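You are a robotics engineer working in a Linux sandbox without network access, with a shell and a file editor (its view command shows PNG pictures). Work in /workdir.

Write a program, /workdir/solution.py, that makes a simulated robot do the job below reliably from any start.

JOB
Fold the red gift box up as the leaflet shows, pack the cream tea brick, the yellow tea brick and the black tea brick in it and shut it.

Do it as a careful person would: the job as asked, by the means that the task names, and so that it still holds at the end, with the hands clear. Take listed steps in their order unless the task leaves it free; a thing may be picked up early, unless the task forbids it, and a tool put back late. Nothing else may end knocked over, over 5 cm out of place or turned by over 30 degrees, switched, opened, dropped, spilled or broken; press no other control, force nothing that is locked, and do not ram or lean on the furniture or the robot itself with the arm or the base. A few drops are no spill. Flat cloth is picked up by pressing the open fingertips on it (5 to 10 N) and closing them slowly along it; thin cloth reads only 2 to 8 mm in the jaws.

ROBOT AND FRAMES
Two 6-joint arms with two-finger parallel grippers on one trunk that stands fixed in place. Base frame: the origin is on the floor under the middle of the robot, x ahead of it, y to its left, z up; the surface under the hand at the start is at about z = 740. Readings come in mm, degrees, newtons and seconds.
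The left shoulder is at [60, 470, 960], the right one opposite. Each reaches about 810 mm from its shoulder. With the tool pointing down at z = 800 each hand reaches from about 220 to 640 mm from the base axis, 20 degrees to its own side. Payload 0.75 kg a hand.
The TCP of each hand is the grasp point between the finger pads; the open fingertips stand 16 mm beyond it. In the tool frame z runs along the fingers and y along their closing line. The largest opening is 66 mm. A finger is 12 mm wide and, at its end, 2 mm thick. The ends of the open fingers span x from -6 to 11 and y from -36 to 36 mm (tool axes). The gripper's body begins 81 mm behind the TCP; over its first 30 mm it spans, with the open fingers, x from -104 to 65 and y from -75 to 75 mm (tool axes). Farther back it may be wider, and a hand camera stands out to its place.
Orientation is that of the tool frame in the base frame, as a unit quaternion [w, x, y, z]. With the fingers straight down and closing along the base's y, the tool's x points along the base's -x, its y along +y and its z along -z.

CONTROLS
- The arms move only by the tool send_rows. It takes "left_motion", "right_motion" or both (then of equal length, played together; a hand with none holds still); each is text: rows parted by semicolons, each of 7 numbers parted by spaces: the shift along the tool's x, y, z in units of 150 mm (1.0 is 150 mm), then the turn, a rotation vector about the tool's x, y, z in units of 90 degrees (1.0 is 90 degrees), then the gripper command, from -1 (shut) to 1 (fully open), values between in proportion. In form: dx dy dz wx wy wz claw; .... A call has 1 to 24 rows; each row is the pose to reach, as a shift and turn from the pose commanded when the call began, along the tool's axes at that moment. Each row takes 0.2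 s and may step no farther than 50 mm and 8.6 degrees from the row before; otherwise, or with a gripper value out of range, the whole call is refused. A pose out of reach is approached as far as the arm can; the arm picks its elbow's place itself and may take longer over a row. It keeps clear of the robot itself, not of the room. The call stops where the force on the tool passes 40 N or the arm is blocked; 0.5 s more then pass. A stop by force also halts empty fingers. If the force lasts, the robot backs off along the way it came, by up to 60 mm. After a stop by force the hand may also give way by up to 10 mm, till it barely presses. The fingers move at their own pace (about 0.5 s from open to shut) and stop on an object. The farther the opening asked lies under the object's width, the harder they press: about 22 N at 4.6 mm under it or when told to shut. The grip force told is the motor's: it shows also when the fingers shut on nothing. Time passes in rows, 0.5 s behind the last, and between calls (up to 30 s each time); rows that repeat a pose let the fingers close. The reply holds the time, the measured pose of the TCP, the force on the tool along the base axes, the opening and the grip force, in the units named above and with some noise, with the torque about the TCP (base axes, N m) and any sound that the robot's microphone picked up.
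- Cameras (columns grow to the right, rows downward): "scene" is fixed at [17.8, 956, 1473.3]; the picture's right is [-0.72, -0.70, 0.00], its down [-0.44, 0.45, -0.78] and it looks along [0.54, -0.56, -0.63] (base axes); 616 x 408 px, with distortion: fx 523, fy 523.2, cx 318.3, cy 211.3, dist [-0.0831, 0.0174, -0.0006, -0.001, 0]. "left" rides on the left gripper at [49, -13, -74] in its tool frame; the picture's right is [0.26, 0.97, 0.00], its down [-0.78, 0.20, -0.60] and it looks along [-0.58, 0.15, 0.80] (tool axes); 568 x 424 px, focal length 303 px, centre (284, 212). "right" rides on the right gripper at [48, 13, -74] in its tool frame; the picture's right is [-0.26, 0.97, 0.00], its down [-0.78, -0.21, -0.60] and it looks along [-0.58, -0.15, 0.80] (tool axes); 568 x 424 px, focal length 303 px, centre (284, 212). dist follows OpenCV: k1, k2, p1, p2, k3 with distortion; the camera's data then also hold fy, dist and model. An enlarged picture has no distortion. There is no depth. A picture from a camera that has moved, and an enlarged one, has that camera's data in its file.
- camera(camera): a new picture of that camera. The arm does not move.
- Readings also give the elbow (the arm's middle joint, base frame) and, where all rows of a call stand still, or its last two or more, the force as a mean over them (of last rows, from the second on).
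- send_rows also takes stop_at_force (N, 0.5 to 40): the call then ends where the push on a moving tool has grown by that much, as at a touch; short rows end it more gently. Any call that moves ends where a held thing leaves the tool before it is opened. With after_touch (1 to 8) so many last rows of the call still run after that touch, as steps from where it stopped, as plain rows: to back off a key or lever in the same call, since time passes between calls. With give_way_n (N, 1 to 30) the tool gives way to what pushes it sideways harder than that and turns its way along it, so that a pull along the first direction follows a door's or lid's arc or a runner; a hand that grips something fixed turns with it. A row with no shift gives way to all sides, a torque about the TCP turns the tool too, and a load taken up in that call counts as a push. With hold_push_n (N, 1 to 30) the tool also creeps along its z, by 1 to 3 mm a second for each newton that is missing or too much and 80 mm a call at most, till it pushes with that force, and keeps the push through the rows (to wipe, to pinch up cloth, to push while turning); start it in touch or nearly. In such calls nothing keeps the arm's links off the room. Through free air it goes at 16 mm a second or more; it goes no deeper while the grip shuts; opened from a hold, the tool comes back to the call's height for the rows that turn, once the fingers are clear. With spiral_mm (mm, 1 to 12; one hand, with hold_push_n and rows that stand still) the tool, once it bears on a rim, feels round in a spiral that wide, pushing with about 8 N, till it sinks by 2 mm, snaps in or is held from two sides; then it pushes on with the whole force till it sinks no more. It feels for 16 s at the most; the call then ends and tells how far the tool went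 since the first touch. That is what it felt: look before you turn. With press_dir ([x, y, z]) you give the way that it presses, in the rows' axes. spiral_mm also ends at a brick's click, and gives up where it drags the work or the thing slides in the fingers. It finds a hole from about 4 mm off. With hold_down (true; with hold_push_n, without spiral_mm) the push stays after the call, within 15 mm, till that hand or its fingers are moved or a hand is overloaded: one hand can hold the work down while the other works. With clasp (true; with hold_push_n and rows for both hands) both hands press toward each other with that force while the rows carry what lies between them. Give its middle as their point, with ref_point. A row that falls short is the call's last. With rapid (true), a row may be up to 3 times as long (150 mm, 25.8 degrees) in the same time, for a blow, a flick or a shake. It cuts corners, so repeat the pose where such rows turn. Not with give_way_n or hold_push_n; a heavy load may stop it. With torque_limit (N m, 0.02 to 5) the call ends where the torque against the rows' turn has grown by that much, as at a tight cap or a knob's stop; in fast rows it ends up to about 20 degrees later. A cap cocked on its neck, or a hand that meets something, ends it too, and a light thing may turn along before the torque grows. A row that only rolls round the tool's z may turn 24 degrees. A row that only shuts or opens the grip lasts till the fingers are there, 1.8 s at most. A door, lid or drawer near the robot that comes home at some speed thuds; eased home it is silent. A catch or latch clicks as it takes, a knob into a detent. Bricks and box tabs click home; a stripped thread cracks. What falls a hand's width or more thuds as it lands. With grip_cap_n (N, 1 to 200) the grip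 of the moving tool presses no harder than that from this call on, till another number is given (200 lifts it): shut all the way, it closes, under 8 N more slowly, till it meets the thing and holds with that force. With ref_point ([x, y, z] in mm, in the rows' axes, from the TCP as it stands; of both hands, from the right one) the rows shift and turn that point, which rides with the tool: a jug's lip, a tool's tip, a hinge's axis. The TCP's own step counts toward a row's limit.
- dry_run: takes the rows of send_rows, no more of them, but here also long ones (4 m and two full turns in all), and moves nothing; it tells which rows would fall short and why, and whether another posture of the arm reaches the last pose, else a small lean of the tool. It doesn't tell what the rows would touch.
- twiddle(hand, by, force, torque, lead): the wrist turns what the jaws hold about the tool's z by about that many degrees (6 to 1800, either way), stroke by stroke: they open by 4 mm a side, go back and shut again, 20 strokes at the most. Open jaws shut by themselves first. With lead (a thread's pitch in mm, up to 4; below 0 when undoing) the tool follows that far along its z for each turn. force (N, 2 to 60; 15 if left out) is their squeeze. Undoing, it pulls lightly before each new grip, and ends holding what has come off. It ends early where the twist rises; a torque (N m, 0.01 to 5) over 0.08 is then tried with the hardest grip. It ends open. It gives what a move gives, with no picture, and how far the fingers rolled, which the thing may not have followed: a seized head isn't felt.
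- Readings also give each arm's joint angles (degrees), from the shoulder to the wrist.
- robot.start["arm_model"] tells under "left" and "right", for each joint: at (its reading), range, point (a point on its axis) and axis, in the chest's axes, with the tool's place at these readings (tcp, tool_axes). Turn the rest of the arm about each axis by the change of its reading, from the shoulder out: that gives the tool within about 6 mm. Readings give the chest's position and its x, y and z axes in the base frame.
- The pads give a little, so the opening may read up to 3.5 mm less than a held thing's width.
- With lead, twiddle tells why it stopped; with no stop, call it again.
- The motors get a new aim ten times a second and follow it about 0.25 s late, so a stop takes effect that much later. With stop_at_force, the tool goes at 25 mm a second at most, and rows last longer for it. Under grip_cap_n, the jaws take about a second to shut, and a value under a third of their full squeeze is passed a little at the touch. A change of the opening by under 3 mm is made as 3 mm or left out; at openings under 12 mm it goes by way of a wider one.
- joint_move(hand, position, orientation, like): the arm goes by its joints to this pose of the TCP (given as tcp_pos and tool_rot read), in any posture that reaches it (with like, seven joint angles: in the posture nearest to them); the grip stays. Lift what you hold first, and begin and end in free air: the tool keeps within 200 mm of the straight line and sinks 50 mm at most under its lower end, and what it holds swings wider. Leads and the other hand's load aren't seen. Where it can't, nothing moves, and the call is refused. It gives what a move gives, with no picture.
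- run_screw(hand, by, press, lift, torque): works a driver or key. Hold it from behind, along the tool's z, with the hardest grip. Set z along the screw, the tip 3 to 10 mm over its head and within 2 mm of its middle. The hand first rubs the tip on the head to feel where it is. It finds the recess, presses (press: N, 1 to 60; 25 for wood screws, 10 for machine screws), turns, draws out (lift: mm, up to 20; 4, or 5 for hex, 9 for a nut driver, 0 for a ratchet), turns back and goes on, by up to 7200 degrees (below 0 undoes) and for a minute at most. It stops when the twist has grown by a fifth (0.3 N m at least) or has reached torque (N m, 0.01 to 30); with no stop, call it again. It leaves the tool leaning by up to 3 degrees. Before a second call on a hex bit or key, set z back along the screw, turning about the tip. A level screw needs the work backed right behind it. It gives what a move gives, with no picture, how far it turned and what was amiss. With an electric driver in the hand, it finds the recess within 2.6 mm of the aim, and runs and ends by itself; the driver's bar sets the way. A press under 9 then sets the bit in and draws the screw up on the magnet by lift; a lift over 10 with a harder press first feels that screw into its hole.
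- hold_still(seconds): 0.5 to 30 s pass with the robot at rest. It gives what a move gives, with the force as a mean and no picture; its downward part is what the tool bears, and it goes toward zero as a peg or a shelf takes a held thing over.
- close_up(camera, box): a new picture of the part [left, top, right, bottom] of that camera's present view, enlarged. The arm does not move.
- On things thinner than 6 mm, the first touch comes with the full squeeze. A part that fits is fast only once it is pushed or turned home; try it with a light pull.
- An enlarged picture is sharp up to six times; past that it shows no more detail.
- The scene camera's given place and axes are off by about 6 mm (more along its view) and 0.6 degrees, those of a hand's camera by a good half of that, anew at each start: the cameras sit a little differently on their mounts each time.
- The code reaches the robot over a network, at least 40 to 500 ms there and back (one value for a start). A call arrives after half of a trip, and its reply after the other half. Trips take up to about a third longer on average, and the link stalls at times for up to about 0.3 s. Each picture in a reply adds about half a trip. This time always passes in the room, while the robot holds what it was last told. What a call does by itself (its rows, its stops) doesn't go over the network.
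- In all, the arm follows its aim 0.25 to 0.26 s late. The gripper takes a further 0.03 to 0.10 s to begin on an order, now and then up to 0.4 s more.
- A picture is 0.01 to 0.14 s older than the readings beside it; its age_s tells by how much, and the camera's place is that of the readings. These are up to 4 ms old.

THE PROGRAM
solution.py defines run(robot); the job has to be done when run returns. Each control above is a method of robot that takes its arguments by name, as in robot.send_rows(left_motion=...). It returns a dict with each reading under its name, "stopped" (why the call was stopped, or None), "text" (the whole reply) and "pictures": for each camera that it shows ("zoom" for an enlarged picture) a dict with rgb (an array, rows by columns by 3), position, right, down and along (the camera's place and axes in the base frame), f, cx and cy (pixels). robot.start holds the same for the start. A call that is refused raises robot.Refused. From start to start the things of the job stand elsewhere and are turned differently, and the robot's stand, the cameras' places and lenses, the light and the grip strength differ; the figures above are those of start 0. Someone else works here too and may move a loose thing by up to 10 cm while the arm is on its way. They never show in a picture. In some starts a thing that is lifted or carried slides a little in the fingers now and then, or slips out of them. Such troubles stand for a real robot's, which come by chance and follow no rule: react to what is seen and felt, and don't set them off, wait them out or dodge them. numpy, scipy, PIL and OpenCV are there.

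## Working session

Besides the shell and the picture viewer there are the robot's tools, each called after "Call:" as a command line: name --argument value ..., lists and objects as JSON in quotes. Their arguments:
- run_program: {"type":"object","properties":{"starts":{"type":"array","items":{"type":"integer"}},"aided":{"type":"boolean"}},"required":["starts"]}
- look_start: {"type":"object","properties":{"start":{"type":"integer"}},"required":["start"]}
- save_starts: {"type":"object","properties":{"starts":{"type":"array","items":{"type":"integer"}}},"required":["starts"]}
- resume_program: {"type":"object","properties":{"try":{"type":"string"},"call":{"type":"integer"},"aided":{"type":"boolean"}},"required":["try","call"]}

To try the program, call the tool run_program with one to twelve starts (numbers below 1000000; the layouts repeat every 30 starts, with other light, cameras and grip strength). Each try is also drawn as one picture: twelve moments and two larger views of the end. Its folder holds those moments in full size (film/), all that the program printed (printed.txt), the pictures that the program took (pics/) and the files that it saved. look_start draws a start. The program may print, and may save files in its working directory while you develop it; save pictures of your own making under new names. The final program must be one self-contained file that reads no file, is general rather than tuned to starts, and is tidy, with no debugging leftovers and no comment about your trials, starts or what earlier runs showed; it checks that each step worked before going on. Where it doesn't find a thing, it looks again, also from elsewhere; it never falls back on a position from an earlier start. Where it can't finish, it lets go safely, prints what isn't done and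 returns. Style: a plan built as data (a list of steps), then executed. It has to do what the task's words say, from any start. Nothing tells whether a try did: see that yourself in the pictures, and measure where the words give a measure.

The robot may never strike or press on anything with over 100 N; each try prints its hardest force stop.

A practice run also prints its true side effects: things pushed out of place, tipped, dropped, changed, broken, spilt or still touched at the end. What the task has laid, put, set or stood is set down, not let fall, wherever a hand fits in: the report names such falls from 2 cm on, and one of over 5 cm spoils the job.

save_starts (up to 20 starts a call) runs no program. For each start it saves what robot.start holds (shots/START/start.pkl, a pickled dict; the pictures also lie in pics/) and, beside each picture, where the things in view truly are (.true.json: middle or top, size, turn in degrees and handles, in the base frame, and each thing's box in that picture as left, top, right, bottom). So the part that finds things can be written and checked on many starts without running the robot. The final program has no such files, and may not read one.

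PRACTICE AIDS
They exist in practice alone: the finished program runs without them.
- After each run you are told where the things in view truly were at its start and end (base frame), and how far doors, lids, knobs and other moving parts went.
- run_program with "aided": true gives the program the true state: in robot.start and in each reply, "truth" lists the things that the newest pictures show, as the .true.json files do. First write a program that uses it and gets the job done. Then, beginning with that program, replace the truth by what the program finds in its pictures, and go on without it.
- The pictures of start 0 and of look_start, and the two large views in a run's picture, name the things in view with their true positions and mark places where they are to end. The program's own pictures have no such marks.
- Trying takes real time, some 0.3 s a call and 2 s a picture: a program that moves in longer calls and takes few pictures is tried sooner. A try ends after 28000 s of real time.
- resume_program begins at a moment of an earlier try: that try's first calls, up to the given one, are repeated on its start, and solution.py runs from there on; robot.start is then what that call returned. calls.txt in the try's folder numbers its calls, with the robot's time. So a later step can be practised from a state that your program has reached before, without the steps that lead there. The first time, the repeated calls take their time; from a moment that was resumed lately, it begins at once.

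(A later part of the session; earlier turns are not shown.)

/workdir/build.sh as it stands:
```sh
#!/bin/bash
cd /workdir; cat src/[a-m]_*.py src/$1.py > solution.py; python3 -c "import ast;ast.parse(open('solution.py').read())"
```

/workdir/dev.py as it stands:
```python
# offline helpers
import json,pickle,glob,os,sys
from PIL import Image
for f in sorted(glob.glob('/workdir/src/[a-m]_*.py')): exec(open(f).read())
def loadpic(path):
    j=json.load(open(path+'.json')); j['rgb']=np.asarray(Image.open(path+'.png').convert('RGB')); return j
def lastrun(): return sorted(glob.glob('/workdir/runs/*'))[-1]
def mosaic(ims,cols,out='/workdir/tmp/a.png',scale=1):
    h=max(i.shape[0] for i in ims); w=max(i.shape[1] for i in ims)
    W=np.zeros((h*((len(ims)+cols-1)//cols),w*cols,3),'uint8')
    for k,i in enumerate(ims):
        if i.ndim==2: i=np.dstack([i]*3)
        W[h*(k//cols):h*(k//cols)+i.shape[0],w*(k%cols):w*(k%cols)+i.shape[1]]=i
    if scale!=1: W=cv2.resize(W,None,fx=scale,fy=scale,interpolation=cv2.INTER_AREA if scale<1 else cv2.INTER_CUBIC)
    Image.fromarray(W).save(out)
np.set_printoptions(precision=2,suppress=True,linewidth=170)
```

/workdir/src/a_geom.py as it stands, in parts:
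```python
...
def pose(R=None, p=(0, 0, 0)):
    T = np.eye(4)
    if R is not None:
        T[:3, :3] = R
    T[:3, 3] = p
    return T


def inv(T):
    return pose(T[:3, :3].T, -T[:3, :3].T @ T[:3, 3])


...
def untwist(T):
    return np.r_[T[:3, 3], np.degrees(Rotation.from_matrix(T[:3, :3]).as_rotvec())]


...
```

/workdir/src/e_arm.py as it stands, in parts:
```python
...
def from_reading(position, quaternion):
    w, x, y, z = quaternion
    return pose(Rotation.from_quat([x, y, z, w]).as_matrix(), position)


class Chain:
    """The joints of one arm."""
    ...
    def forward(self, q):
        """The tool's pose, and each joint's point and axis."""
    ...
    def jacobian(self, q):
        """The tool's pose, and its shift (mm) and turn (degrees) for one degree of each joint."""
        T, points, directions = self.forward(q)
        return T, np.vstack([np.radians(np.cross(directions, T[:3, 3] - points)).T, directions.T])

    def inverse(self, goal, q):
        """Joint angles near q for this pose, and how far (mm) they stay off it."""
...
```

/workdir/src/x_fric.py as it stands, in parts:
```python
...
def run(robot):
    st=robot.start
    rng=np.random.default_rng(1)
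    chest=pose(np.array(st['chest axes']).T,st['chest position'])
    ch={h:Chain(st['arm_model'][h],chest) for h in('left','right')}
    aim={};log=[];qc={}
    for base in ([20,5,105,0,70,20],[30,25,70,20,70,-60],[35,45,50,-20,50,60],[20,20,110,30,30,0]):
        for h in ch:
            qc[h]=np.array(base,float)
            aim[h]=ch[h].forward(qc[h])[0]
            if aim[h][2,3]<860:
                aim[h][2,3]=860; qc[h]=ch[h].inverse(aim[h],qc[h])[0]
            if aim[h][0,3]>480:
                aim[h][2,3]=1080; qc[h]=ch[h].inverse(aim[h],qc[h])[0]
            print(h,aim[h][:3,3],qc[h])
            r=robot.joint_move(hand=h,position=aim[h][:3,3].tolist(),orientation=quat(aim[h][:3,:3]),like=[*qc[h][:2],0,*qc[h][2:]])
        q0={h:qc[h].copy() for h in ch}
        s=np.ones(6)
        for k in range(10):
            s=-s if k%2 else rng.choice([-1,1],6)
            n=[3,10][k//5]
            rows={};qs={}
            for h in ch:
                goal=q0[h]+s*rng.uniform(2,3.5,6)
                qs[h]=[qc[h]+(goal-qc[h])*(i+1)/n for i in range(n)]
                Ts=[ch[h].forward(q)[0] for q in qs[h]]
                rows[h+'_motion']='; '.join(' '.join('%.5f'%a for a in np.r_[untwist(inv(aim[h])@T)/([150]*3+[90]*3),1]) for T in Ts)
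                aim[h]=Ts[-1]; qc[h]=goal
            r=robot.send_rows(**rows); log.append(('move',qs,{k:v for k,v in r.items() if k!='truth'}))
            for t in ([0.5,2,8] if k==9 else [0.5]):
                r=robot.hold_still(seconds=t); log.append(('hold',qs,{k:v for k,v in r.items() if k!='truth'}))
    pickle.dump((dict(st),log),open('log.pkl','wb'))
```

Call:
run_program --starts '[4,12]' --aided true

```text
start 4: the program crashed; ended at 93 s after 49 calls; force stops 0; side effects: none; picture: runs/007_start4/film.png
truly, at the start (base frame, mm): red gift box middle [361.0, 93.0, 741.0], turned 20.0 degrees; tea brick middle [420.0, -109.0, 749.0], turned 86.0 degrees; red gift box inside top [360.0, 95.0, 743.0], turned 20.0 degrees; tea brick middle [320.0, -192.0, 749.0], turned 137.0 degrees; tea brick middle [551.0, -73.0, 749.0], turned 56.0 degrees; red gift box left front ear middle [273.0, -30.0, 741.0], turned to -0.0 degrees (shut 90.0, open 0.0); red gift box back wall middle [332.0, 172.0, 741.0], turned to -0.0 degrees (shut 90.0, open 0.0); red gift box inner wall middle [406.0, -35.0, 741.0], turned to -0.0 degrees (shut 90.0, open 0.0); red gift box wall top middle [398.0, -11.0, 741.0], turned to -0.0 degrees (shut 90.0, open 0.0); red gift box front wall middle [389.0, 14.0, 741.0], turned to -0.0 degrees (shut 90.0, open 0.0); red gift box lid middle [306.0, 247.0, 741.0], turned to -0.0 degrees (shut 90.0, open 0.0); red gift box left back ear middle [216.0, 130.0, 741.0], turned to 0.0 degrees (shut 90.0, open 0.0); red gift box left side middle [244.0, 51.0, 741.0], turned to 0.0 degrees (shut 90.0, open 0.0); red gift box right back ear middle [449.0, 213.0, 741.0], turned to 0.0 degrees (shut 90.0, open 0.0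); red gift box right side middle [478.0, 135.0, 741.0], turned to 0.0 degrees (shut 90.0, open 0.0); red gift box left lid wing middle [198.0, 211.0, 741.0], turned to 0.0 degrees (shut 90.0, open 0.0)
truly, at the end (base frame, mm): red gift box middle [361.0, 93.0, 741.0], turned 20.0 degrees; tea brick middle [420.0, -109.0, 749.0], turned 86.0 degrees; red gift box inside top [360.0, 95.0, 743.0], turned 20.0 degrees; tea brick middle [320.0, -192.0, 749.0], turned 137.0 degrees; tea brick middle [551.0, -73.0, 749.0], turned 56.0 degrees; red gift box right side middle [478.0, 135.0, 741.0], turned to 0.0 degrees (shut 90.0, open 0.0); red gift box right back ear middle [449.0, 213.0, 741.0], turned to 0.0 degrees (shut 90.0, open 0.0); red gift box right front ear middle [507.0, 53.0, 741.0], turned to -0.0 degrees (shut 90.0, open 0.0); red gift box inner wall middle [406.0, -35.0, 741.0], turned to -0.0 degrees (shut 90.0, open 0.0); red gift box right lid wing middle [412.0, 287.0, 741.0], turned to 0.0 degrees (shut 90.0, open 0.0); red gift box back wall middle [332.0, 172.0, 741.0], turned to -0.0 degrees (shut 90.0, open 0.0); red gift box wall top middle [398.0, -11.0, 741.0], turned to -0.0 degrees (shut 90.0, open 0.0); red gift box front wall middle [389.0, 14.0, 741.0], turned to -0.0 degrees (shut 90.0, open 0.0); red gift box lid middle [306.0, 247.0, 741.0], turned to -0.0 degrees (shut 90.0, open 0.0); samples carton middle [805.0, -310.0, 815.0], turned -87.0 degrees; red gift box left front ear middle [273.0, -30.0, 741.0], turned to -0.0 degrees (shut 90.0, open 0.0)
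truly, parts that move: red gift box left front ear turns from 90 (shut) to 0 (open) degrees: -0 at the start, -0 to -0 on the way, -0 at the end; red gift box back wall turns from 90 (shut) to 0 (open) degrees: -0 at the start, -0 to -0 on the way, -0 at the end; red gift box inner wall turns from 90 (shut) to 0 (open) degrees: -0 at the start, -0 to -0 on the way, -0 at the end; red gift box wall top turns from 90 (shut) to 0 (open) degrees: -0 at the start, -0 to -0 on the way, -0 at the end; red gift box front wall turns from 90 (shut) to 0 (open) degrees: -0 at the start, -0 to -0 on the way, -0 at the end; red gift box lid turns from 90 (shut) to 0 (open) degrees: -0 at the start, -0 to -0 on the way, -0 at the end; red gift box left back ear turns from 90 (shut) to 0 (open) degrees: 0 at the start, 0 to 0 on the way, 0 at the end; red gift box left side turns from 90 (shut) to 0 (open) degrees: 0 at the start, 0 to 0 on the way, 0 at the end
left [405.39317065 344.27341904 951.27648381] [ 20.   5. 105.   0.  70.  20.]
right [ 405.23981563 -344.40869928  951.34723737] [ 20.   5. 105.   0.  70.  20.]
left [ 488.96258126  148.07707304 1080.        ] [ 29.99961826  26.07520012  52.69949902  18.81182894  85.31464006
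 -54.49707117]
right [ 488.80595491 -148.31367986 1080.        ] [ 30.00039086  26.06964567  52.7361929   18.81378534  85.28537014
 -54.50813265]
left [ 637.69536811  129.28786843 1080.        ] [ 34.96867006  51.61751769  12.99459279 -15.45640731  77.10471593
  49.81590369]
Traceback (most recent call last):
  File "solution.py", line 352, in run
    r=robot.joint_move(hand=h,position=aim[h][:3,3].tolist(),orientation=quat(aim[h][:3,:3]),like=[*qc[h][:2],0,*qc[h][2:]])
Refused: it found no way there; nothing moved

start 12: the program crashed; ended at 88 s after 49 calls; force stops 0; side effects: none; picture: runs/007_start12/film.png
truly, at the start (base frame, mm): red gift box middle [406.0, 112.0, 741.0], turned 31.0 degrees; tea brick middle [551.0, -61.0, 749.0], turned 58.0 degrees; red gift box inside top [405.0, 113.0, 743.0], turned 31.0 degrees; tea brick middle [279.0, -153.0, 749.0], turned 10.0 degrees; tea brick middle [368.0, -188.0, 749.0], turned 105.0 degrees; red gift box back wall middle [363.0, 185.0, 741.0], turned to -0.0 degrees (shut 90.0, open 0.0); red gift box left back ear middle [257.0, 121.0, 741.0], turned to 0.0 degrees (shut 90.0, open 0.0); red gift box left side middle [299.0, 49.0, 741.0], turned to 0.0 degrees (shut 90.0, open 0.0); red gift box lid middle [323.0, 253.0, 741.0], turned to -0.0 degrees (shut 90.0, open 0.0); red gift box left lid wing middle [224.0, 197.0, 741.0], turned to 0.0 degrees (shut 90.0, open 0.0); red gift box left front ear middle [343.0, -26.0, 741.0], turned to -0.0 degrees (shut 90.0, open 0.0); red gift box front wall middle [449.0, 39.0, 741.0], turned to -0.0 degrees (shut 90.0, open 0.0); red gift box lid flap middle [285.0, 317.0, 741.0], turned to 0.0 degrees (shut 90.0, open 0.0);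 red gift box right back ear middle [470.0, 247.0, 741.0], turned to 0.0 degrees (shut 90.0, open 0.0); red gift box right lid wing middle [419.0, 313.0, 741.0], turned to 0.0 degrees (shut 90.0, open 0.0); red gift box wall top middle [462.0, 17.0, 741.0], turned to -0.0 degrees (shut 90.0, open 0.0)
truly, at the end (base frame, mm): red gift box middle [406.0, 112.0, 741.0], turned 31.0 degrees; tea brick middle [551.0, -61.0, 749.0], turned 58.0 degrees; red gift box inside top [405.0, 113.0, 743.0], turned 31.0 degrees; red gift box right side middle [513.0, 175.0, 741.0], turned to 0.0 degrees (shut 90.0, open 0.0); red gift box right front ear middle [557.0, 100.0, 741.0], turned to -0.0 degrees (shut 90.0, open 0.0); red gift box right back ear middle [470.0, 247.0, 741.0], turned to 0.0 degrees (shut 90.0, open 0.0); red gift box front wall middle [449.0, 39.0, 741.0], turned to -0.0 degrees (shut 90.0, open 0.0); samples carton middle [705.0, -310.0, 815.0], turned -87.0 degrees; red gift box back wall middle [363.0, 185.0, 741.0], turned to -0.0 degrees (shut 90.0, open 0.0); red gift box wall top middle [462.0, 17.0, 741.0], turned to -0.0 degrees (shut 90.0, open 0.0); red gift box inner wall middle [475.0, -5.0, 741.0], turned to -0.0 degrees (shut 90.0, open 0.0); red gift box right lid wing middle [419.0, 313.0, 741.0], turned to 0.0 degrees (shut 90.0, open 0.0); red gift box lid middle [323.0, 253.0, 741.0], turned to -0.0 degrees (shut 90.0, open 0.0); red gift box left front ear middle [343.0, -26.0, 741.0], turned to -0.0 degrees (shut 90.0, open 0.0); red gift box left side middle [299.0, 49.0, 741.0], turned to 0.0 degrees (shut 90.0, open 0.0); red gift box left back ear middle [257.0, 121.0, 741.0], turned to 0.0 degrees (shut 90.0, open 0.0)
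truly, parts that move: red gift box back wall turns from 90 (shut) to 0 (open) degrees: -0 at the start, -0 to -0 on the way, -0 at the end; red gift box left back ear turns from 90 (shut) to 0 (open) degrees: 0 at the start, 0 to 0 on the way, 0 at the end; red gift box left side turns from 90 (shut) to 0 (open) degrees: 0 at the start, 0 to 0 on the way, 0 at the end; red gift box lid turns from 90 (shut) to 0 (open) degrees: -0 at the start, -0 to -0 on the way, -0 at the end; red gift box left lid wing turns from 90 (shut) to 0 (open) degrees: 0 at the start, 0 to 0 on the way, 0 at the end; red gift box left front ear turns from 90 (shut) to 0 (open) degrees: -0 at the start, -0 to -0 on the way, -0 at the end; red gift box front wall turns from 90 (shut) to 0 (open) degrees: -0 at the start, -0 to -0 on the way, -0 at the end; red gift box lid flap turns from 90 (shut) to 0 (open) degrees: 0 at the start, 0 to 0 on the way, 0 at the end
left [405.45065298 344.41732346 951.41523325] [ 20.   5. 105.   0.  70.  20.]
right [ 405.30570225 -344.34906828  951.43238061] [ 20.   5. 105.   0.  70.  20.]
left [ 489.05169569  148.18828603 1080.        ] [ 29.99962223  26.05793269  52.76273656  18.81312907  85.27129099
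 -54.51307184]
right [ 488.95721712 -148.11382796 1080.        ] [ 29.99947694  26.05807734  52.75923313  18.81578644  85.27451905
 -54.51241199]
left [ 637.77050979  129.46896212 1080.        ] [ 34.98260232  41.6061537   33.13137798 -15.79282432  68.20794139
  52.45849829]
Traceback (most recent call last):
  File "solution.py", line 352, in run
    r=robot.joint_move(hand=h,position=aim[h][:3,3].tolist(),orientation=quat(aim[h][:3,:3]),like=[*qc[h][:2],0,*qc[h][2:]])
Refused: it found no way there; nothing moved
```

```bash
cd /workdir; python3 - <<'EOF'
s=open('src/x_fric.py').read()
s=s.replace("([20,5,105,0,70,20],[30,25,70,20,70,-60],[35,45,50,-20,50,60],[20,20,110,30,30,0])","([20,5,105,0,70,20],[45,25,85,20,65,-60],[40,42,50,-10,88,60],[50,0,125,30,30,0])")
s=s.replace("""            if aim[h][0,3]>480:
                aim[h][2,3]=1080; qc[h]=ch[h].inverse(aim[h],qc[h])[0]
""","").replace("            print(h,aim[h][:3,3],qc[h])\n","")
s=s.replace("    pickle.dump((dict(st),log)","        pickle.dump((dict(st),log)")
open('src/x_fric.py','w').write(s)
EOF
./build.sh x_fric
```

```text
(no output)
```

Call:
run_program --starts '[4]' --aided true

```text
start 4: the program ran to its end; ended at 189 s after 96 calls; force stops 0; side effects: none; picture: runs/008_start4/film.png
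truly, at the start (base frame, mm): red gift box middle [361.0, 93.0, 741.0], turned 20.0 degrees; tea brick middle [420.0, -109.0, 749.0], turned 86.0 degrees; red gift box inside top [360.0, 95.0, 743.0], turned 20.0 degrees; tea brick middle [320.0, -192.0, 749.0], turned 137.0 degrees; tea brick middle [551.0, -73.0, 749.0], turned 56.0 degrees; red gift box left front ear middle [273.0, -30.0, 741.0], turned to -0.0 degrees (shut 90.0, open 0.0); red gift box back wall middle [332.0, 172.0, 741.0], turned to -0.0 degrees (shut 90.0, open 0.0); red gift box inner wall middle [406.0, -35.0, 741.0], turned to -0.0 degrees (shut 90.0, open 0.0); red gift box wall top middle [398.0, -11.0, 741.0], turned to -0.0 degrees (shut 90.0, open 0.0); red gift box front wall middle [389.0, 14.0, 741.0], turned to -0.0 degrees (shut 90.0, open 0.0); red gift box lid middle [306.0, 247.0, 741.0], turned to -0.0 degrees (shut 90.0, open 0.0); red gift box left back ear middle [216.0, 130.0, 741.0], turned to 0.0 degrees (shut 90.0, open 0.0); red gift box left side middle [244.0, 51.0, 741.0], turned to 0.0 degrees (shut 90.0, open 0.0); red gift box right back ear middle [449.0, 213.0, 741.0], turned to 0.0 degrees (shut 90.0, open 0.0); red gift box right side middle [478.0, 135.0, 741.0], turned to 0.0 degrees (shut 90.0, open 0.0); red gift box left lid wing middle [198.0, 211.0, 741.0], turned to 0.0 degrees (shut 90.0, open 0.0)
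truly, at the end (base frame, mm): red gift box middle [361.0, 93.0, 741.0], turned 20.0 degrees; tea brick middle [420.0, -109.0, 749.0], turned 86.0 degrees; red gift box inside top [360.0, 95.0, 743.0], turned 20.0 degrees; tea brick middle [320.0, -192.0, 749.0], turned 137.0 degrees; tea brick middle [551.0, -73.0, 749.0], turned 56.0 degrees; red gift box left back ear middle [216.0, 130.0, 741.0], turned to 0.0 degrees (shut 90.0, open 0.0); red gift box back wall middle [332.0, 172.0, 741.0], turned to -0.0 degrees (shut 90.0, open 0.0); red gift box left side middle [244.0, 51.0, 741.0], turned to 0.0 degrees (shut 90.0, open 0.0); red gift box left front ear middle [273.0, -30.0, 741.0], turned to -0.0 degrees (shut 90.0, open 0.0); red gift box left lid wing middle [198.0, 211.0, 741.0], turned to 0.0 degrees (shut 90.0, open 0.0); red gift box lid middle [306.0, 247.0, 741.0], turned to -0.0 degrees (shut 90.0, open 0.0); red gift box inner wall middle [406.0, -35.0, 741.0], turned to -0.0 degrees (shut 90.0, open 0.0); red gift box front wall middle [389.0, 14.0, 741.0], turned to -0.0 degrees (shut 90.0, open 0.0); red gift box wall top middle [398.0, -11.0, 741.0], turned to -0.0 degrees (shut 90.0, open 0.0); red gift box lid flap middle [281.0, 317.0, 741.0], turned to 0.0 degrees (shut 90.0, open 0.0); red gift box right back ear middle [449.0, 213.0, 741.0], turned to 0.0 degrees (shut 90.0, open 0.0)
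truly, parts that move: red gift box left front ear turns from 90 (shut) to 0 (open) degrees: -0 at the start, -0 to -0 on the way, -0 at the end; red gift box back wall turns from 90 (shut) to 0 (open) degrees: -0 at the start, -0 to -0 on the way, -0 at the end; red gift box inner wall turns from 90 (shut) to 0 (open) degrees: -0 at the start, -0 to -0 on the way, -0 at the end; red gift box wall top turns from 90 (shut) to 0 (open) degrees: -0 at the start, -0 to -0 on the way, -0 at the end; red gift box front wall turns from 90 (shut) to 0 (open) degrees: -0 at the start, -0 to -0 on the way, -0 at the end; red gift box lid turns from 90 (shut) to 0 (open) degrees: -0 at the start, -0 to -0 on the way, -0 at the end; red gift box left back ear turns from 90 (shut) to 0 (open) degrees: 0 at the start, 0 to 0 on the way, 0 at the end; red gift box left side turns from 90 (shut) to 0 (open) degrees: 0 at the start, 0 to 0 on the way, 0 at the end
```

```bash
cd /workdir; cat > an4.py <<'EOF'
from dev import *
st,log=pickle.load(open(lastrun()+'/log.pkl','rb'))
for h in('left','right'):
    ch=Chain(st['arm_model'][h],pose(np.array(st['chest axes']).T,st['chest position']))
    rows=[]
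    for i,(kind,qs,r) in enumerate(log):
        q=qs[h][-1]; s=np.sign(qs[h][-1]-qs[h][0])
        qr=ch.inverse(from_reading(r[h+'_tcp_pos'],r[h+'_tool_rot']),q)[0]
        rows.append((kind,i//22,len(qs[h]),s,qr-q,q))
        if h=='left' and 34<=i<44: print(kind,r['clock'],len(qs[h]),s,qr-q)
    for b in range(4):
      for kind in('move','hold'):
        R=[r for r in rows if r[0]==kind and r[1]==b and r[2]==10]
        if not R: continue
        S=np.array([r[3] for r in R]);E=np.array([r[4] for r in R])
        up=np.array([E[S[:,j]>0,j].mean() for j in range(6)]);dn=np.array([E[S[:,j]<0,j].mean() for j in range(6)])
        print(h,b,kind,'sag',(up+dn)/2,'band',(dn-up)/2)
EOF
python3 an4.py
```

```text
move 68.8 10 [-1.  1.  1.  1.  1.  1.] [ 0.17  1.69  0.22 -0.29 -0.32 -0.28]
hold 70.0 10 [-1.  1.  1.  1.  1.  1.] [ 0.16  1.67  0.24 -0.29 -0.33 -0.29]
move 72.7 10 [-1.  1. -1.  1.  1. -1.] [ 0.24  0.23  1.04 -0.35 -0.47  0.19]
hold 73.8 10 [-1.  1. -1.  1.  1. -1.] [ 0.24  0.26  0.92 -0.37 -0.39  0.23]
move 76.5 10 [ 1. -1.  1. -1. -1.  1.] [-0.11  1.12  0.22 -0.02 -0.06  0.08]
hold 77.6 10 [ 1. -1.  1. -1. -1.  1.] [-0.08  1.1   0.25 -0.14 -0.1   0.15]
move 80.3 10 [-1. -1.  1.  1. -1.  1.] [ 0.16  2.44 -0.09 -0.31  0.15 -0.27]
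hold 81.5 10 [-1. -1.  1.  1. -1.  1.] [ 0.16  2.31  0.12 -0.29 -0.06 -0.25]
hold 84.1 10 [-1. -1.  1.  1. -1.  1.] [ 0.14  2.24  0.21 -0.28 -0.07 -0.29]
hold 92.8 10 [-1. -1.  1.  1. -1.  1.] [ 0.07  2.04  0.3  -0.26 -0.06 -0.26]
left 0 move sag [-0.07  0.9   0.32 -0.03 -0.07 -0.  ] band [0.23 0.66 0.5  0.14 0.14 0.24]
left 0 hold sag [-0.09  0.93  0.34  0.    0.02  0.1 ] band [ 0.21  0.65  0.43  0.14 -0.01  0.19]
left 1 move sag [ 0.05  1.53  0.5  -0.19 -0.12  0.01] band [0.14 0.57 0.54 0.13 0.28 0.17]
left 1 hold sag [ 0.05  1.52  0.52 -0.24 -0.17  0.03] band [0.1  0.56 0.41 0.05 0.19 0.22]
left 2 move sag [-0.    1.74  0.17  0.02  0.13  0.11] band [0.13 1.32 0.35 0.16 0.52 0.3 ]
left 2 hold sag [ 0.02  1.62  0.11 -0.02  0.05  0.17] band [0.11 1.07 0.08 0.13 0.32 0.21]
left 3 move sag [ 0.03  0.98  0.28 -0.06 -0.01 -0.04] band [0.24 0.78 0.59 0.1  0.28 0.05]
left 3 hold sag [ 0.03  0.97  0.22  0.07  0.03 -0.15] band [0.21 0.73 0.48 0.05 0.34 0.06]
right 0 move sag [ 0.1   0.94  0.46 -0.   -0.07  0.04] band [0.12 0.97 0.37 0.1  0.13 0.1 ]
right 0 hold sag [ 0.12  0.87  0.43 -0.03 -0.06  0.05] band [0.12 0.88 0.3  0.08 0.07 0.04]
right 1 move sag [-0.02  1.27  0.34 -0.22 -0.01  0.11] band [0.21 0.6  0.4  0.26 0.26 0.19]
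right 1 hold sag [-0.04  1.34  0.4  -0.21 -0.01  0.11] band [0.17 0.66 0.29 0.13 0.22 0.25]
right 2 move sag [-0.03  1.47  0.09  0.16  0.12  0.04] band [0.17 0.96 0.34 0.17 0.09 0.15]
right 2 hold sag [-0.04  1.53  0.04  0.17  0.17  0.01] band [0.17 0.98 0.25 0.15 0.12 0.15]
right 3 move sag [ 0.04  0.99  0.24 -0.36  0.15  0.3 ] band [ 0.05  0.97  0.57  0.15  0.3  -0.02]
right 3 hold sag [ 0.06  0.98  0.24 -0.28  0.08  0.25] band [-0.02  0.91  0.45  0.01  0.3   0.14]
```

```bash
cd /workdir; cat > src/x_fric.py <<'EOF'
import pickle
def quat(R):
    x,y,z,w=Rotation.from_matrix(R).as_quat(); return [float(w),float(x),float(y),float(z)]
def run(robot):
    st=robot.start
    chest=pose(np.array(st['chest axes']).T,st['chest position'])
    ch={h:Chain(st['arm_model'][h],chest) for h in('left','right')}
    aim={};log=[];qc={}
    for h in ch:
        qc[h]=np.array([35,22,85,20,65,-60],float)
        aim[h]=ch[h].forward(qc[h])[0]
        r=robot.joint_move(hand=h,position=aim[h][:3,3].tolist(),orientation=quat(aim[h][:3,:3]),like=[*qc[h][:2],0,*qc[h][2:]])
    for step,n,cnt in ((.25,1,14),(-.25,1,18),(1,5,7),(-1,5,7),(2,2,4),(-2,2,4)):
        for k in range(cnt):
            rows={};qs={}
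            for h in ch:
                goal=qc[h]+step*np.array([.5,1,-1 if h=='left' else .5,.5,.5,.5])
                qs[h]=[qc[h]+(goal-qc[h])*(i+1)/n for i in range(n)]
                Ts=[ch[h].forward(q)[0] for q in qs[h]]
                rows[h+'_motion']='; '.join(' '.join('%.6f'%a for a in np.r_[untwist(inv(aim[h])@T)/([150]*3+[90]*3),1]) for T in Ts)
                aim[h]=Ts[-1]; qc[h]=goal
            r=robot.send_rows(**rows); log.append((step,dict(qc),{k:v for k,v in r.items() if k!='truth'}))
    pickle.dump((dict(st),log),open('log.pkl','wb'))
EOF
./build.sh x_fric
```

```text
(no output)
```

Call:
run_program --starts '[12]' --aided true

```text
start 12: the program ran to its end; ended at 60 s after 56 calls; force stops 0; side effects: none; picture: runs/009_start12/film.png
truly, at the start (base frame, mm): red gift box middle [406.0, 112.0, 741.0], turned 31.0 degrees; tea brick middle [551.0, -61.0, 749.0], turned 58.0 degrees; red gift box inside top [405.0, 113.0, 743.0], turned 31.0 degrees; tea brick middle [279.0, -153.0, 749.0], turned 10.0 degrees; tea brick middle [368.0, -188.0, 749.0], turned 105.0 degrees; red gift box back wall middle [363.0, 185.0, 741.0], turned to -0.0 degrees (shut 90.0, open 0.0); red gift box left back ear middle [257.0, 121.0, 741.0], turned to 0.0 degrees (shut 90.0, open 0.0); red gift box left side middle [299.0, 49.0, 741.0], turned to 0.0 degrees (shut 90.0, open 0.0); red gift box lid middle [323.0, 253.0, 741.0], turned to -0.0 degrees (shut 90.0, open 0.0); red gift box left lid wing middle [224.0, 197.0, 741.0], turned to 0.0 degrees (shut 90.0, open 0.0); red gift box left front ear middle [343.0, -26.0, 741.0], turned to -0.0 degrees (shut 90.0, open 0.0); red gift box front wall middle [449.0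, 39.0, 741.0], turned to -0.0 degrees (shut 90.0, open 0.0); red gift box lid flap middle [285.0, 317.0, 741.0], turned to 0.0 degrees (shut 90.0, open 0.0); red gift box right back ear middle [470.0, 247.0, 741.0], turned to 0.0 degrees (shut 90.0, open 0.0); red gift box right lid wing middle [419.0, 313.0, 741.0], turned to 0.0 degrees (shut 90.0, open 0.0); red gift box wall top middle [462.0, 17.0, 741.0], turned to -0.0 degrees (shut 90.0, open 0.0)
truly, at the end (base frame, mm): red gift box middle [406.0, 112.0, 741.0], turned 31.0 degrees; tea brick middle [551.0, -61.0, 749.0], turned 58.0 degrees; red gift box inside top [405.0, 113.0, 743.0], turned 31.0 degrees; tea brick middle [279.0, -153.0, 749.0], turned 10.0 degrees; tea brick middle [368.0, -188.0, 749.0], turned 105.0 degrees; red gift box back wall middle [363.0, 185.0, 741.0], turned to -0.0 degrees (shut 90.0, open 0.0); red gift box right side middle [513.0, 175.0, 741.0], turned to 0.0 degrees (shut 90.0, open 0.0); red gift box front wall middle [449.0, 39.0, 741.0], turned to -0.0 degrees (shut 90.0, open 0.0); red gift box right back ear middle [470.0, 247.0, 741.0], turned to 0.0 degrees (shut 90.0, open 0.0); red gift box wall top middle [462.0, 17.0, 741.0], turned to -0.0 degrees (shut 90.0, open 0.0); red gift box right front ear middle [557.0, 100.0, 741.0], turned to -0.0 degrees (shut 90.0, open 0.0); red gift box lid middle [323.0, 253.0, 741.0], turned to -0.0 degrees (shut 90.0, open 0.0); red gift box left front ear middle [343.0, -26.0, 741.0], turned to -0.0 degrees (shut 90.0, open 0.0); red gift box inner wall middle [475.0, -5.0, 741.0], turned to -0.0 degrees (shut 90.0, open 0.0); red gift box left side middle [299.0, 49.0, 741.0], turned to 0.0 degrees (shut 90.0, open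 0.0); red gift box left back ear middle [257.0, 121.0, 741.0], turned to 0.0 degrees (shut 90.0, open 0.0)
truly, parts that move: red gift box back wall turns from 90 (shut) to 0 (open) degrees: -0 at the start, -0 to -0 on the way, -0 at the end; red gift box left back ear turns from 90 (shut) to 0 (open) degrees: 0 at the start, 0 to 0 on the way, 0 at the end; red gift box left side turns from 90 (shut) to 0 (open) degrees: 0 at the start, 0 to 0 on the way, 0 at the end; red gift box lid turns from 90 (shut) to 0 (open) degrees: -0 at the start, -0 to -0 on the way, -0 at the end; red gift box left lid wing turns from 90 (shut) to 0 (open) degrees: 0 at the start, 0 to 0 on the way, 0 at the end; red gift box left front ear turns from 90 (shut) to 0 (open) degrees: -0 at the start, -0 to -0 on the way, -0 at the end; red gift box front wall turns from 90 (shut) to 0 (open) degrees: -0 at the start, -0 to -0 on the way, -0 at the end; red gift box lid flap turns from 90 (shut) to 0 (open) degrees: 0 at the start, 0 to 0 on the way, 0 at the end
```

```bash
cd /workdir; cat > an4.py <<'EOF'
from dev import *
st,log=pickle.load(open(lastrun()+'/log.pkl','rb'))
ch={h:Chain(st['arm_model'][h],pose(np.array(st['chest axes']).T,st['chest position'])) for h in('left','right')}
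for step,qs,r in log:
    o=[]
    for h in ch:
        qr=ch[h].inverse(from_reading(r[h+'_tcp_pos'],r[h+'_tool_rot']),qs[h])[0]
        o.append(' '.join('%4d'%round(100*a) for a in (qr-qs[h])[[0,1,2,3,4]]))
    print(step,*o,sep='|')
EOF
python3 an4.py
```

```text
0.25|   2   29    4  -45   28| -13   19    1  -24    3
0.25|   0   17   32  -48   11| -12    7   35  -23  -13
0.25|  -8   27   56  -38   -7|  -1    4   22  -29  -29
0.25|  -3   10   81  -55  -22|   1    8   25  -30  -28
0.25| -10   15   91  -35  -22| -11   30    5   -9   -4
0.25| -11   40   55  -26   11|  10    9   11  -30  -13
0.25| -16   25   83  -23  -12|  -5   28   17   -2  -20
0.25| -11   19   95  -28  -21|   1   20   -3  -20  -26
0.25| -13   38   76  -22  -19|   0   28  -10  -40    0
0.25| -11   15  101  -33  -38| -11   26    3  -21  -10
0.25| -12   44   54  -28   14| -10   28  -13  -35    5
0.25| -14   50   44  -35   27| -15    4   33  -12  -26
0.25|  -9   20   79  -48    4|  -8   35   24  -28  -15
0.25|  -1   25   71  -42   -3| -11   17    8  -21  -19
-0.25|   7   61   33   -5   18|  -5   49   20  -21    0
-0.25|   8   77   23    0   16|   1   76   31   -8   14
-0.25|  18  109   11   -9    7|   6  100   45    6   19
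-0.25|  16  135  -14   -7   21|   1  123   55   12   17
-0.25|  19  162   17    9    4|  10  142   76  -21   10
-0.25|   6  181    6   14    2|  20  175   62  -13    4
-0.25|  -2  207  -16   28   19|  21  204   62  -11   17
-0.25|   9  230  -21  -22   23|  18  226   56  -15   16
-0.25|  17  240   -6  -11   21|  16  243   40  -10   32
-0.25|  10  239    2   11   15|  25  240   51  -28   31
-0.25|  12  252  -21   14   26|   4  247   52  -19   40
-0.25|  12  258  -32    0   53|  11  255   62  -10   39
-0.25|   4  248   -5   15   22|  22  231   67  -30   20
-0.25|  -2  245   -7   24   20|   1  245   81   -5   20
-0.25|   8  274  -51   17   58|  12  237   86  -18   10
-0.25|   7  228   14   11    1|  19  242   52  -29   14
-0.25|  10  236  -15    0   21|  13  250   73   -9   17
-0.25|  18  241  -24  -24   29|  18  227   77  -11   -8
1| -15  140   75  -26  -11| -10  132   14  -39  -15
1| -14   39   65  -29  -13| -11   28   12  -38  -30
1| -14   43   38  -49   20|  -4   31    8  -21  -36
1| -22   30   70  -13   -7|  -1   26    5  -37  -31
1|  -3    6   93  -47  -37| -13   11   40  -13  -59
1| -13   24   93   -5  -32| -14   36    3  -14  -33
1| -15   10   90  -35  -22|  -7   13   16  -19  -61
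-1|  13  119  -25  -23   44|   5  128   57   -1    5
-1|   7  220  -36    9   54|  12  230   77   -2   19
-1|  18  224   20    1  -12|   3  253   67  -22   13
-1|   9  256  -33   -4   44|   8  245   49  -16   40
-1|  17  253  -25  -22   44|  10  251   53  -25   28
-1|   1  260  -20   16   38|   8  251   64  -23   38
-1|   3  247  -20   17   35|  18  252   60  -33   48
2|  -5   37   53  -58  -10| -12   51   19  -30  -34
2|  -7   29   67  -50  -18| -19   40   -7  -21  -27
2| -17   29   74  -26  -25| -20   32   -5  -11  -36
2| -13   29   76  -15  -30| -19   39  -16  -12  -33
-2|  11  225   -4    5   29|  17  240   51   -6   31
-2|  18  247  -16  -14   42|  27  239   95  -10    6
-2|  10  244  -27  -11   56|  25  249   82   -1   14
-2|  11  241  -30    5   64|  21  261   40  -18   51
```

```bash
cd /workdir; cat > an5.py <<'EOF'
from dev import *
D=pickle.load(open('tmp/cal.pkl','rb'))
def feats(ch,q):
    T,pts,dirs=ch.forward(q)
    m=[(pts[2]*.5+pts[1]*.5,0.9,2),(pts[4]*.5+pts[2]*.5,0.9,4),(pts[4]*.5+T[:3,3]*.5-12*T[:3,0],1.0,6)]
    tau=np.zeros(6)
    for p,w,upto in m:
        for k in range(upto): tau[k]+=np.dot(np.cross(p-pts[k],[0,0,-9.81*w]),dirs[k])/1000
    return tau
for run,(model,B,res) in D.items():
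  for hand in('left','right'):
    ch=Chain(model[hand],pose(None,[0,0,960]))
    R=[r for r in res if r[0]==hand]
    Q=np.array([r[2] for r in R]);E=np.array([r[1]-r[2] for r in R])[1:];dQ=np.diff(Q,axis=0);tau=np.array([feats(ch,q) for q in Q])[1:]
    s=''
    for j in range(6):
        ok=abs(dQ[:,j])>(5 if j==1 else 3); S=np.sign(dQ[ok,j]); t=tau[ok,j]
        A=np.c_[t,-S] if j not in(1,2) else np.c_[t,-S*(0.4+0.6*abs(t)/(8 if j==1 else 3.5))]
        c=np.linalg.lstsq(A,E[ok,j],rcond=1e-3)[0]
        s+=' | %.3f %.2f (%.2f)'%(c[0],c[1],np.std(E[ok,j]-A@c))
    print(run,hand[0],s)
print(abs(tau).mean(0))
EOF
python3 an5.py
```

```text
006_start12 l  | 0.000 0.16 (0.12) | 0.176 1.00 (0.15) | 0.020 0.27 (0.24) | 0.605 0.14 (0.19) | -0.011 0.20 (0.20) | 3.689 0.09 (0.20)
006_start12 r  | 0.000 0.13 (0.08) | 0.178 1.08 (0.85) | -0.038 0.34 (1.05) | 0.520 0.17 (0.14) | 1.830 0.15 (0.49) | 2.386 0.21 (0.28)
006_start4 l  | 0.000 0.13 (0.10) | 0.173 1.08 (0.19) | 0.049 0.39 (0.30) | 0.861 0.11 (0.15) | 0.058 0.29 (0.17) | 1.559 0.13 (0.24)
006_start4 r  | 0.000 0.15 (0.06) | 0.161 1.05 (0.15) | 0.074 0.35 (0.22) | 0.576 0.12 (0.12) | 0.284 0.19 (0.21) | 1.916 0.23 (0.12)
[ 0.   10.07  4.44  0.16  0.25  0.03]
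```

```bash
cd /workdir; cat > an6.py <<'EOF'
from dev import *
st,log=pickle.load(open('runs/009_start12/log.pkl','rb'))
for h in('left','right'):
    ch=Chain(st['arm_model'][h],pose(np.array(st['chest axes']).T,st['chest position']))
    X=[];Y=[]
    for step,qs,r in log:
        qr=ch.inverse(from_reading(r[h+'_tcp_pos'],r[h+'_tool_rot']),qs[h])[0]
        T,J=ch.jacobian(qr)
        tau=np.degrees(J[:3]).T@r[h+'_wrist_force']/1000+J[3:].T@r[h+'_ft_torque']
        X.append(qr-qs[h]);Y.append(tau)
    X=np.array(X);Y=np.array(Y)
    for j in range(6):
        c=np.polyfit(Y[:,j],X[:,j],1); print(h,j,'deg/Nm %.2f off %.2f'%tuple(c),'corr %.2f'%np.corrcoef(X[:,j],Y[:,j])[0,1],'tau range',np.percentile(Y[:,j],[10,90]))
EOF
python3 an6.py
```

```text
left 0 deg/Nm -0.14 off -0.00 corr -0.81 tau range [-0.88  0.81]
left 1 deg/Nm -0.46 off 1.39 corr -0.33 tau range [-0.58  1.04]
left 2 deg/Nm 0.13 off 0.28 corr 0.92 tau range [-3.75  3.82]
left 3 deg/Nm 0.40 off -0.15 corr 0.73 tau range [-0.53  0.47]
left 4 deg/Nm -0.09 off 0.09 corr -0.73 tau range [-2.7   2.33]
left 5 deg/Nm 2.06 off -0.00 corr 0.61 tau range [-0.08  0.08]
right 0 deg/Nm 0.08 off 0.03 corr 0.20 tau range [-0.61  0.37]
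right 1 deg/Nm 0.50 off 1.04 corr 0.96 tau range [-2.    2.89]
right 2 deg/Nm 0.14 off 0.34 corr 0.70 tau range [-1.8   2.26]
right 3 deg/Nm -0.19 off -0.19 corr -0.38 tau range [-0.38  0.24]
right 4 deg/Nm 0.13 off 0.01 corr 0.28 tau range [-0.59  0.66]
right 5 deg/Nm 3.46 off 0.02 corr 0.67 tau range [-0.04  0.06]
```

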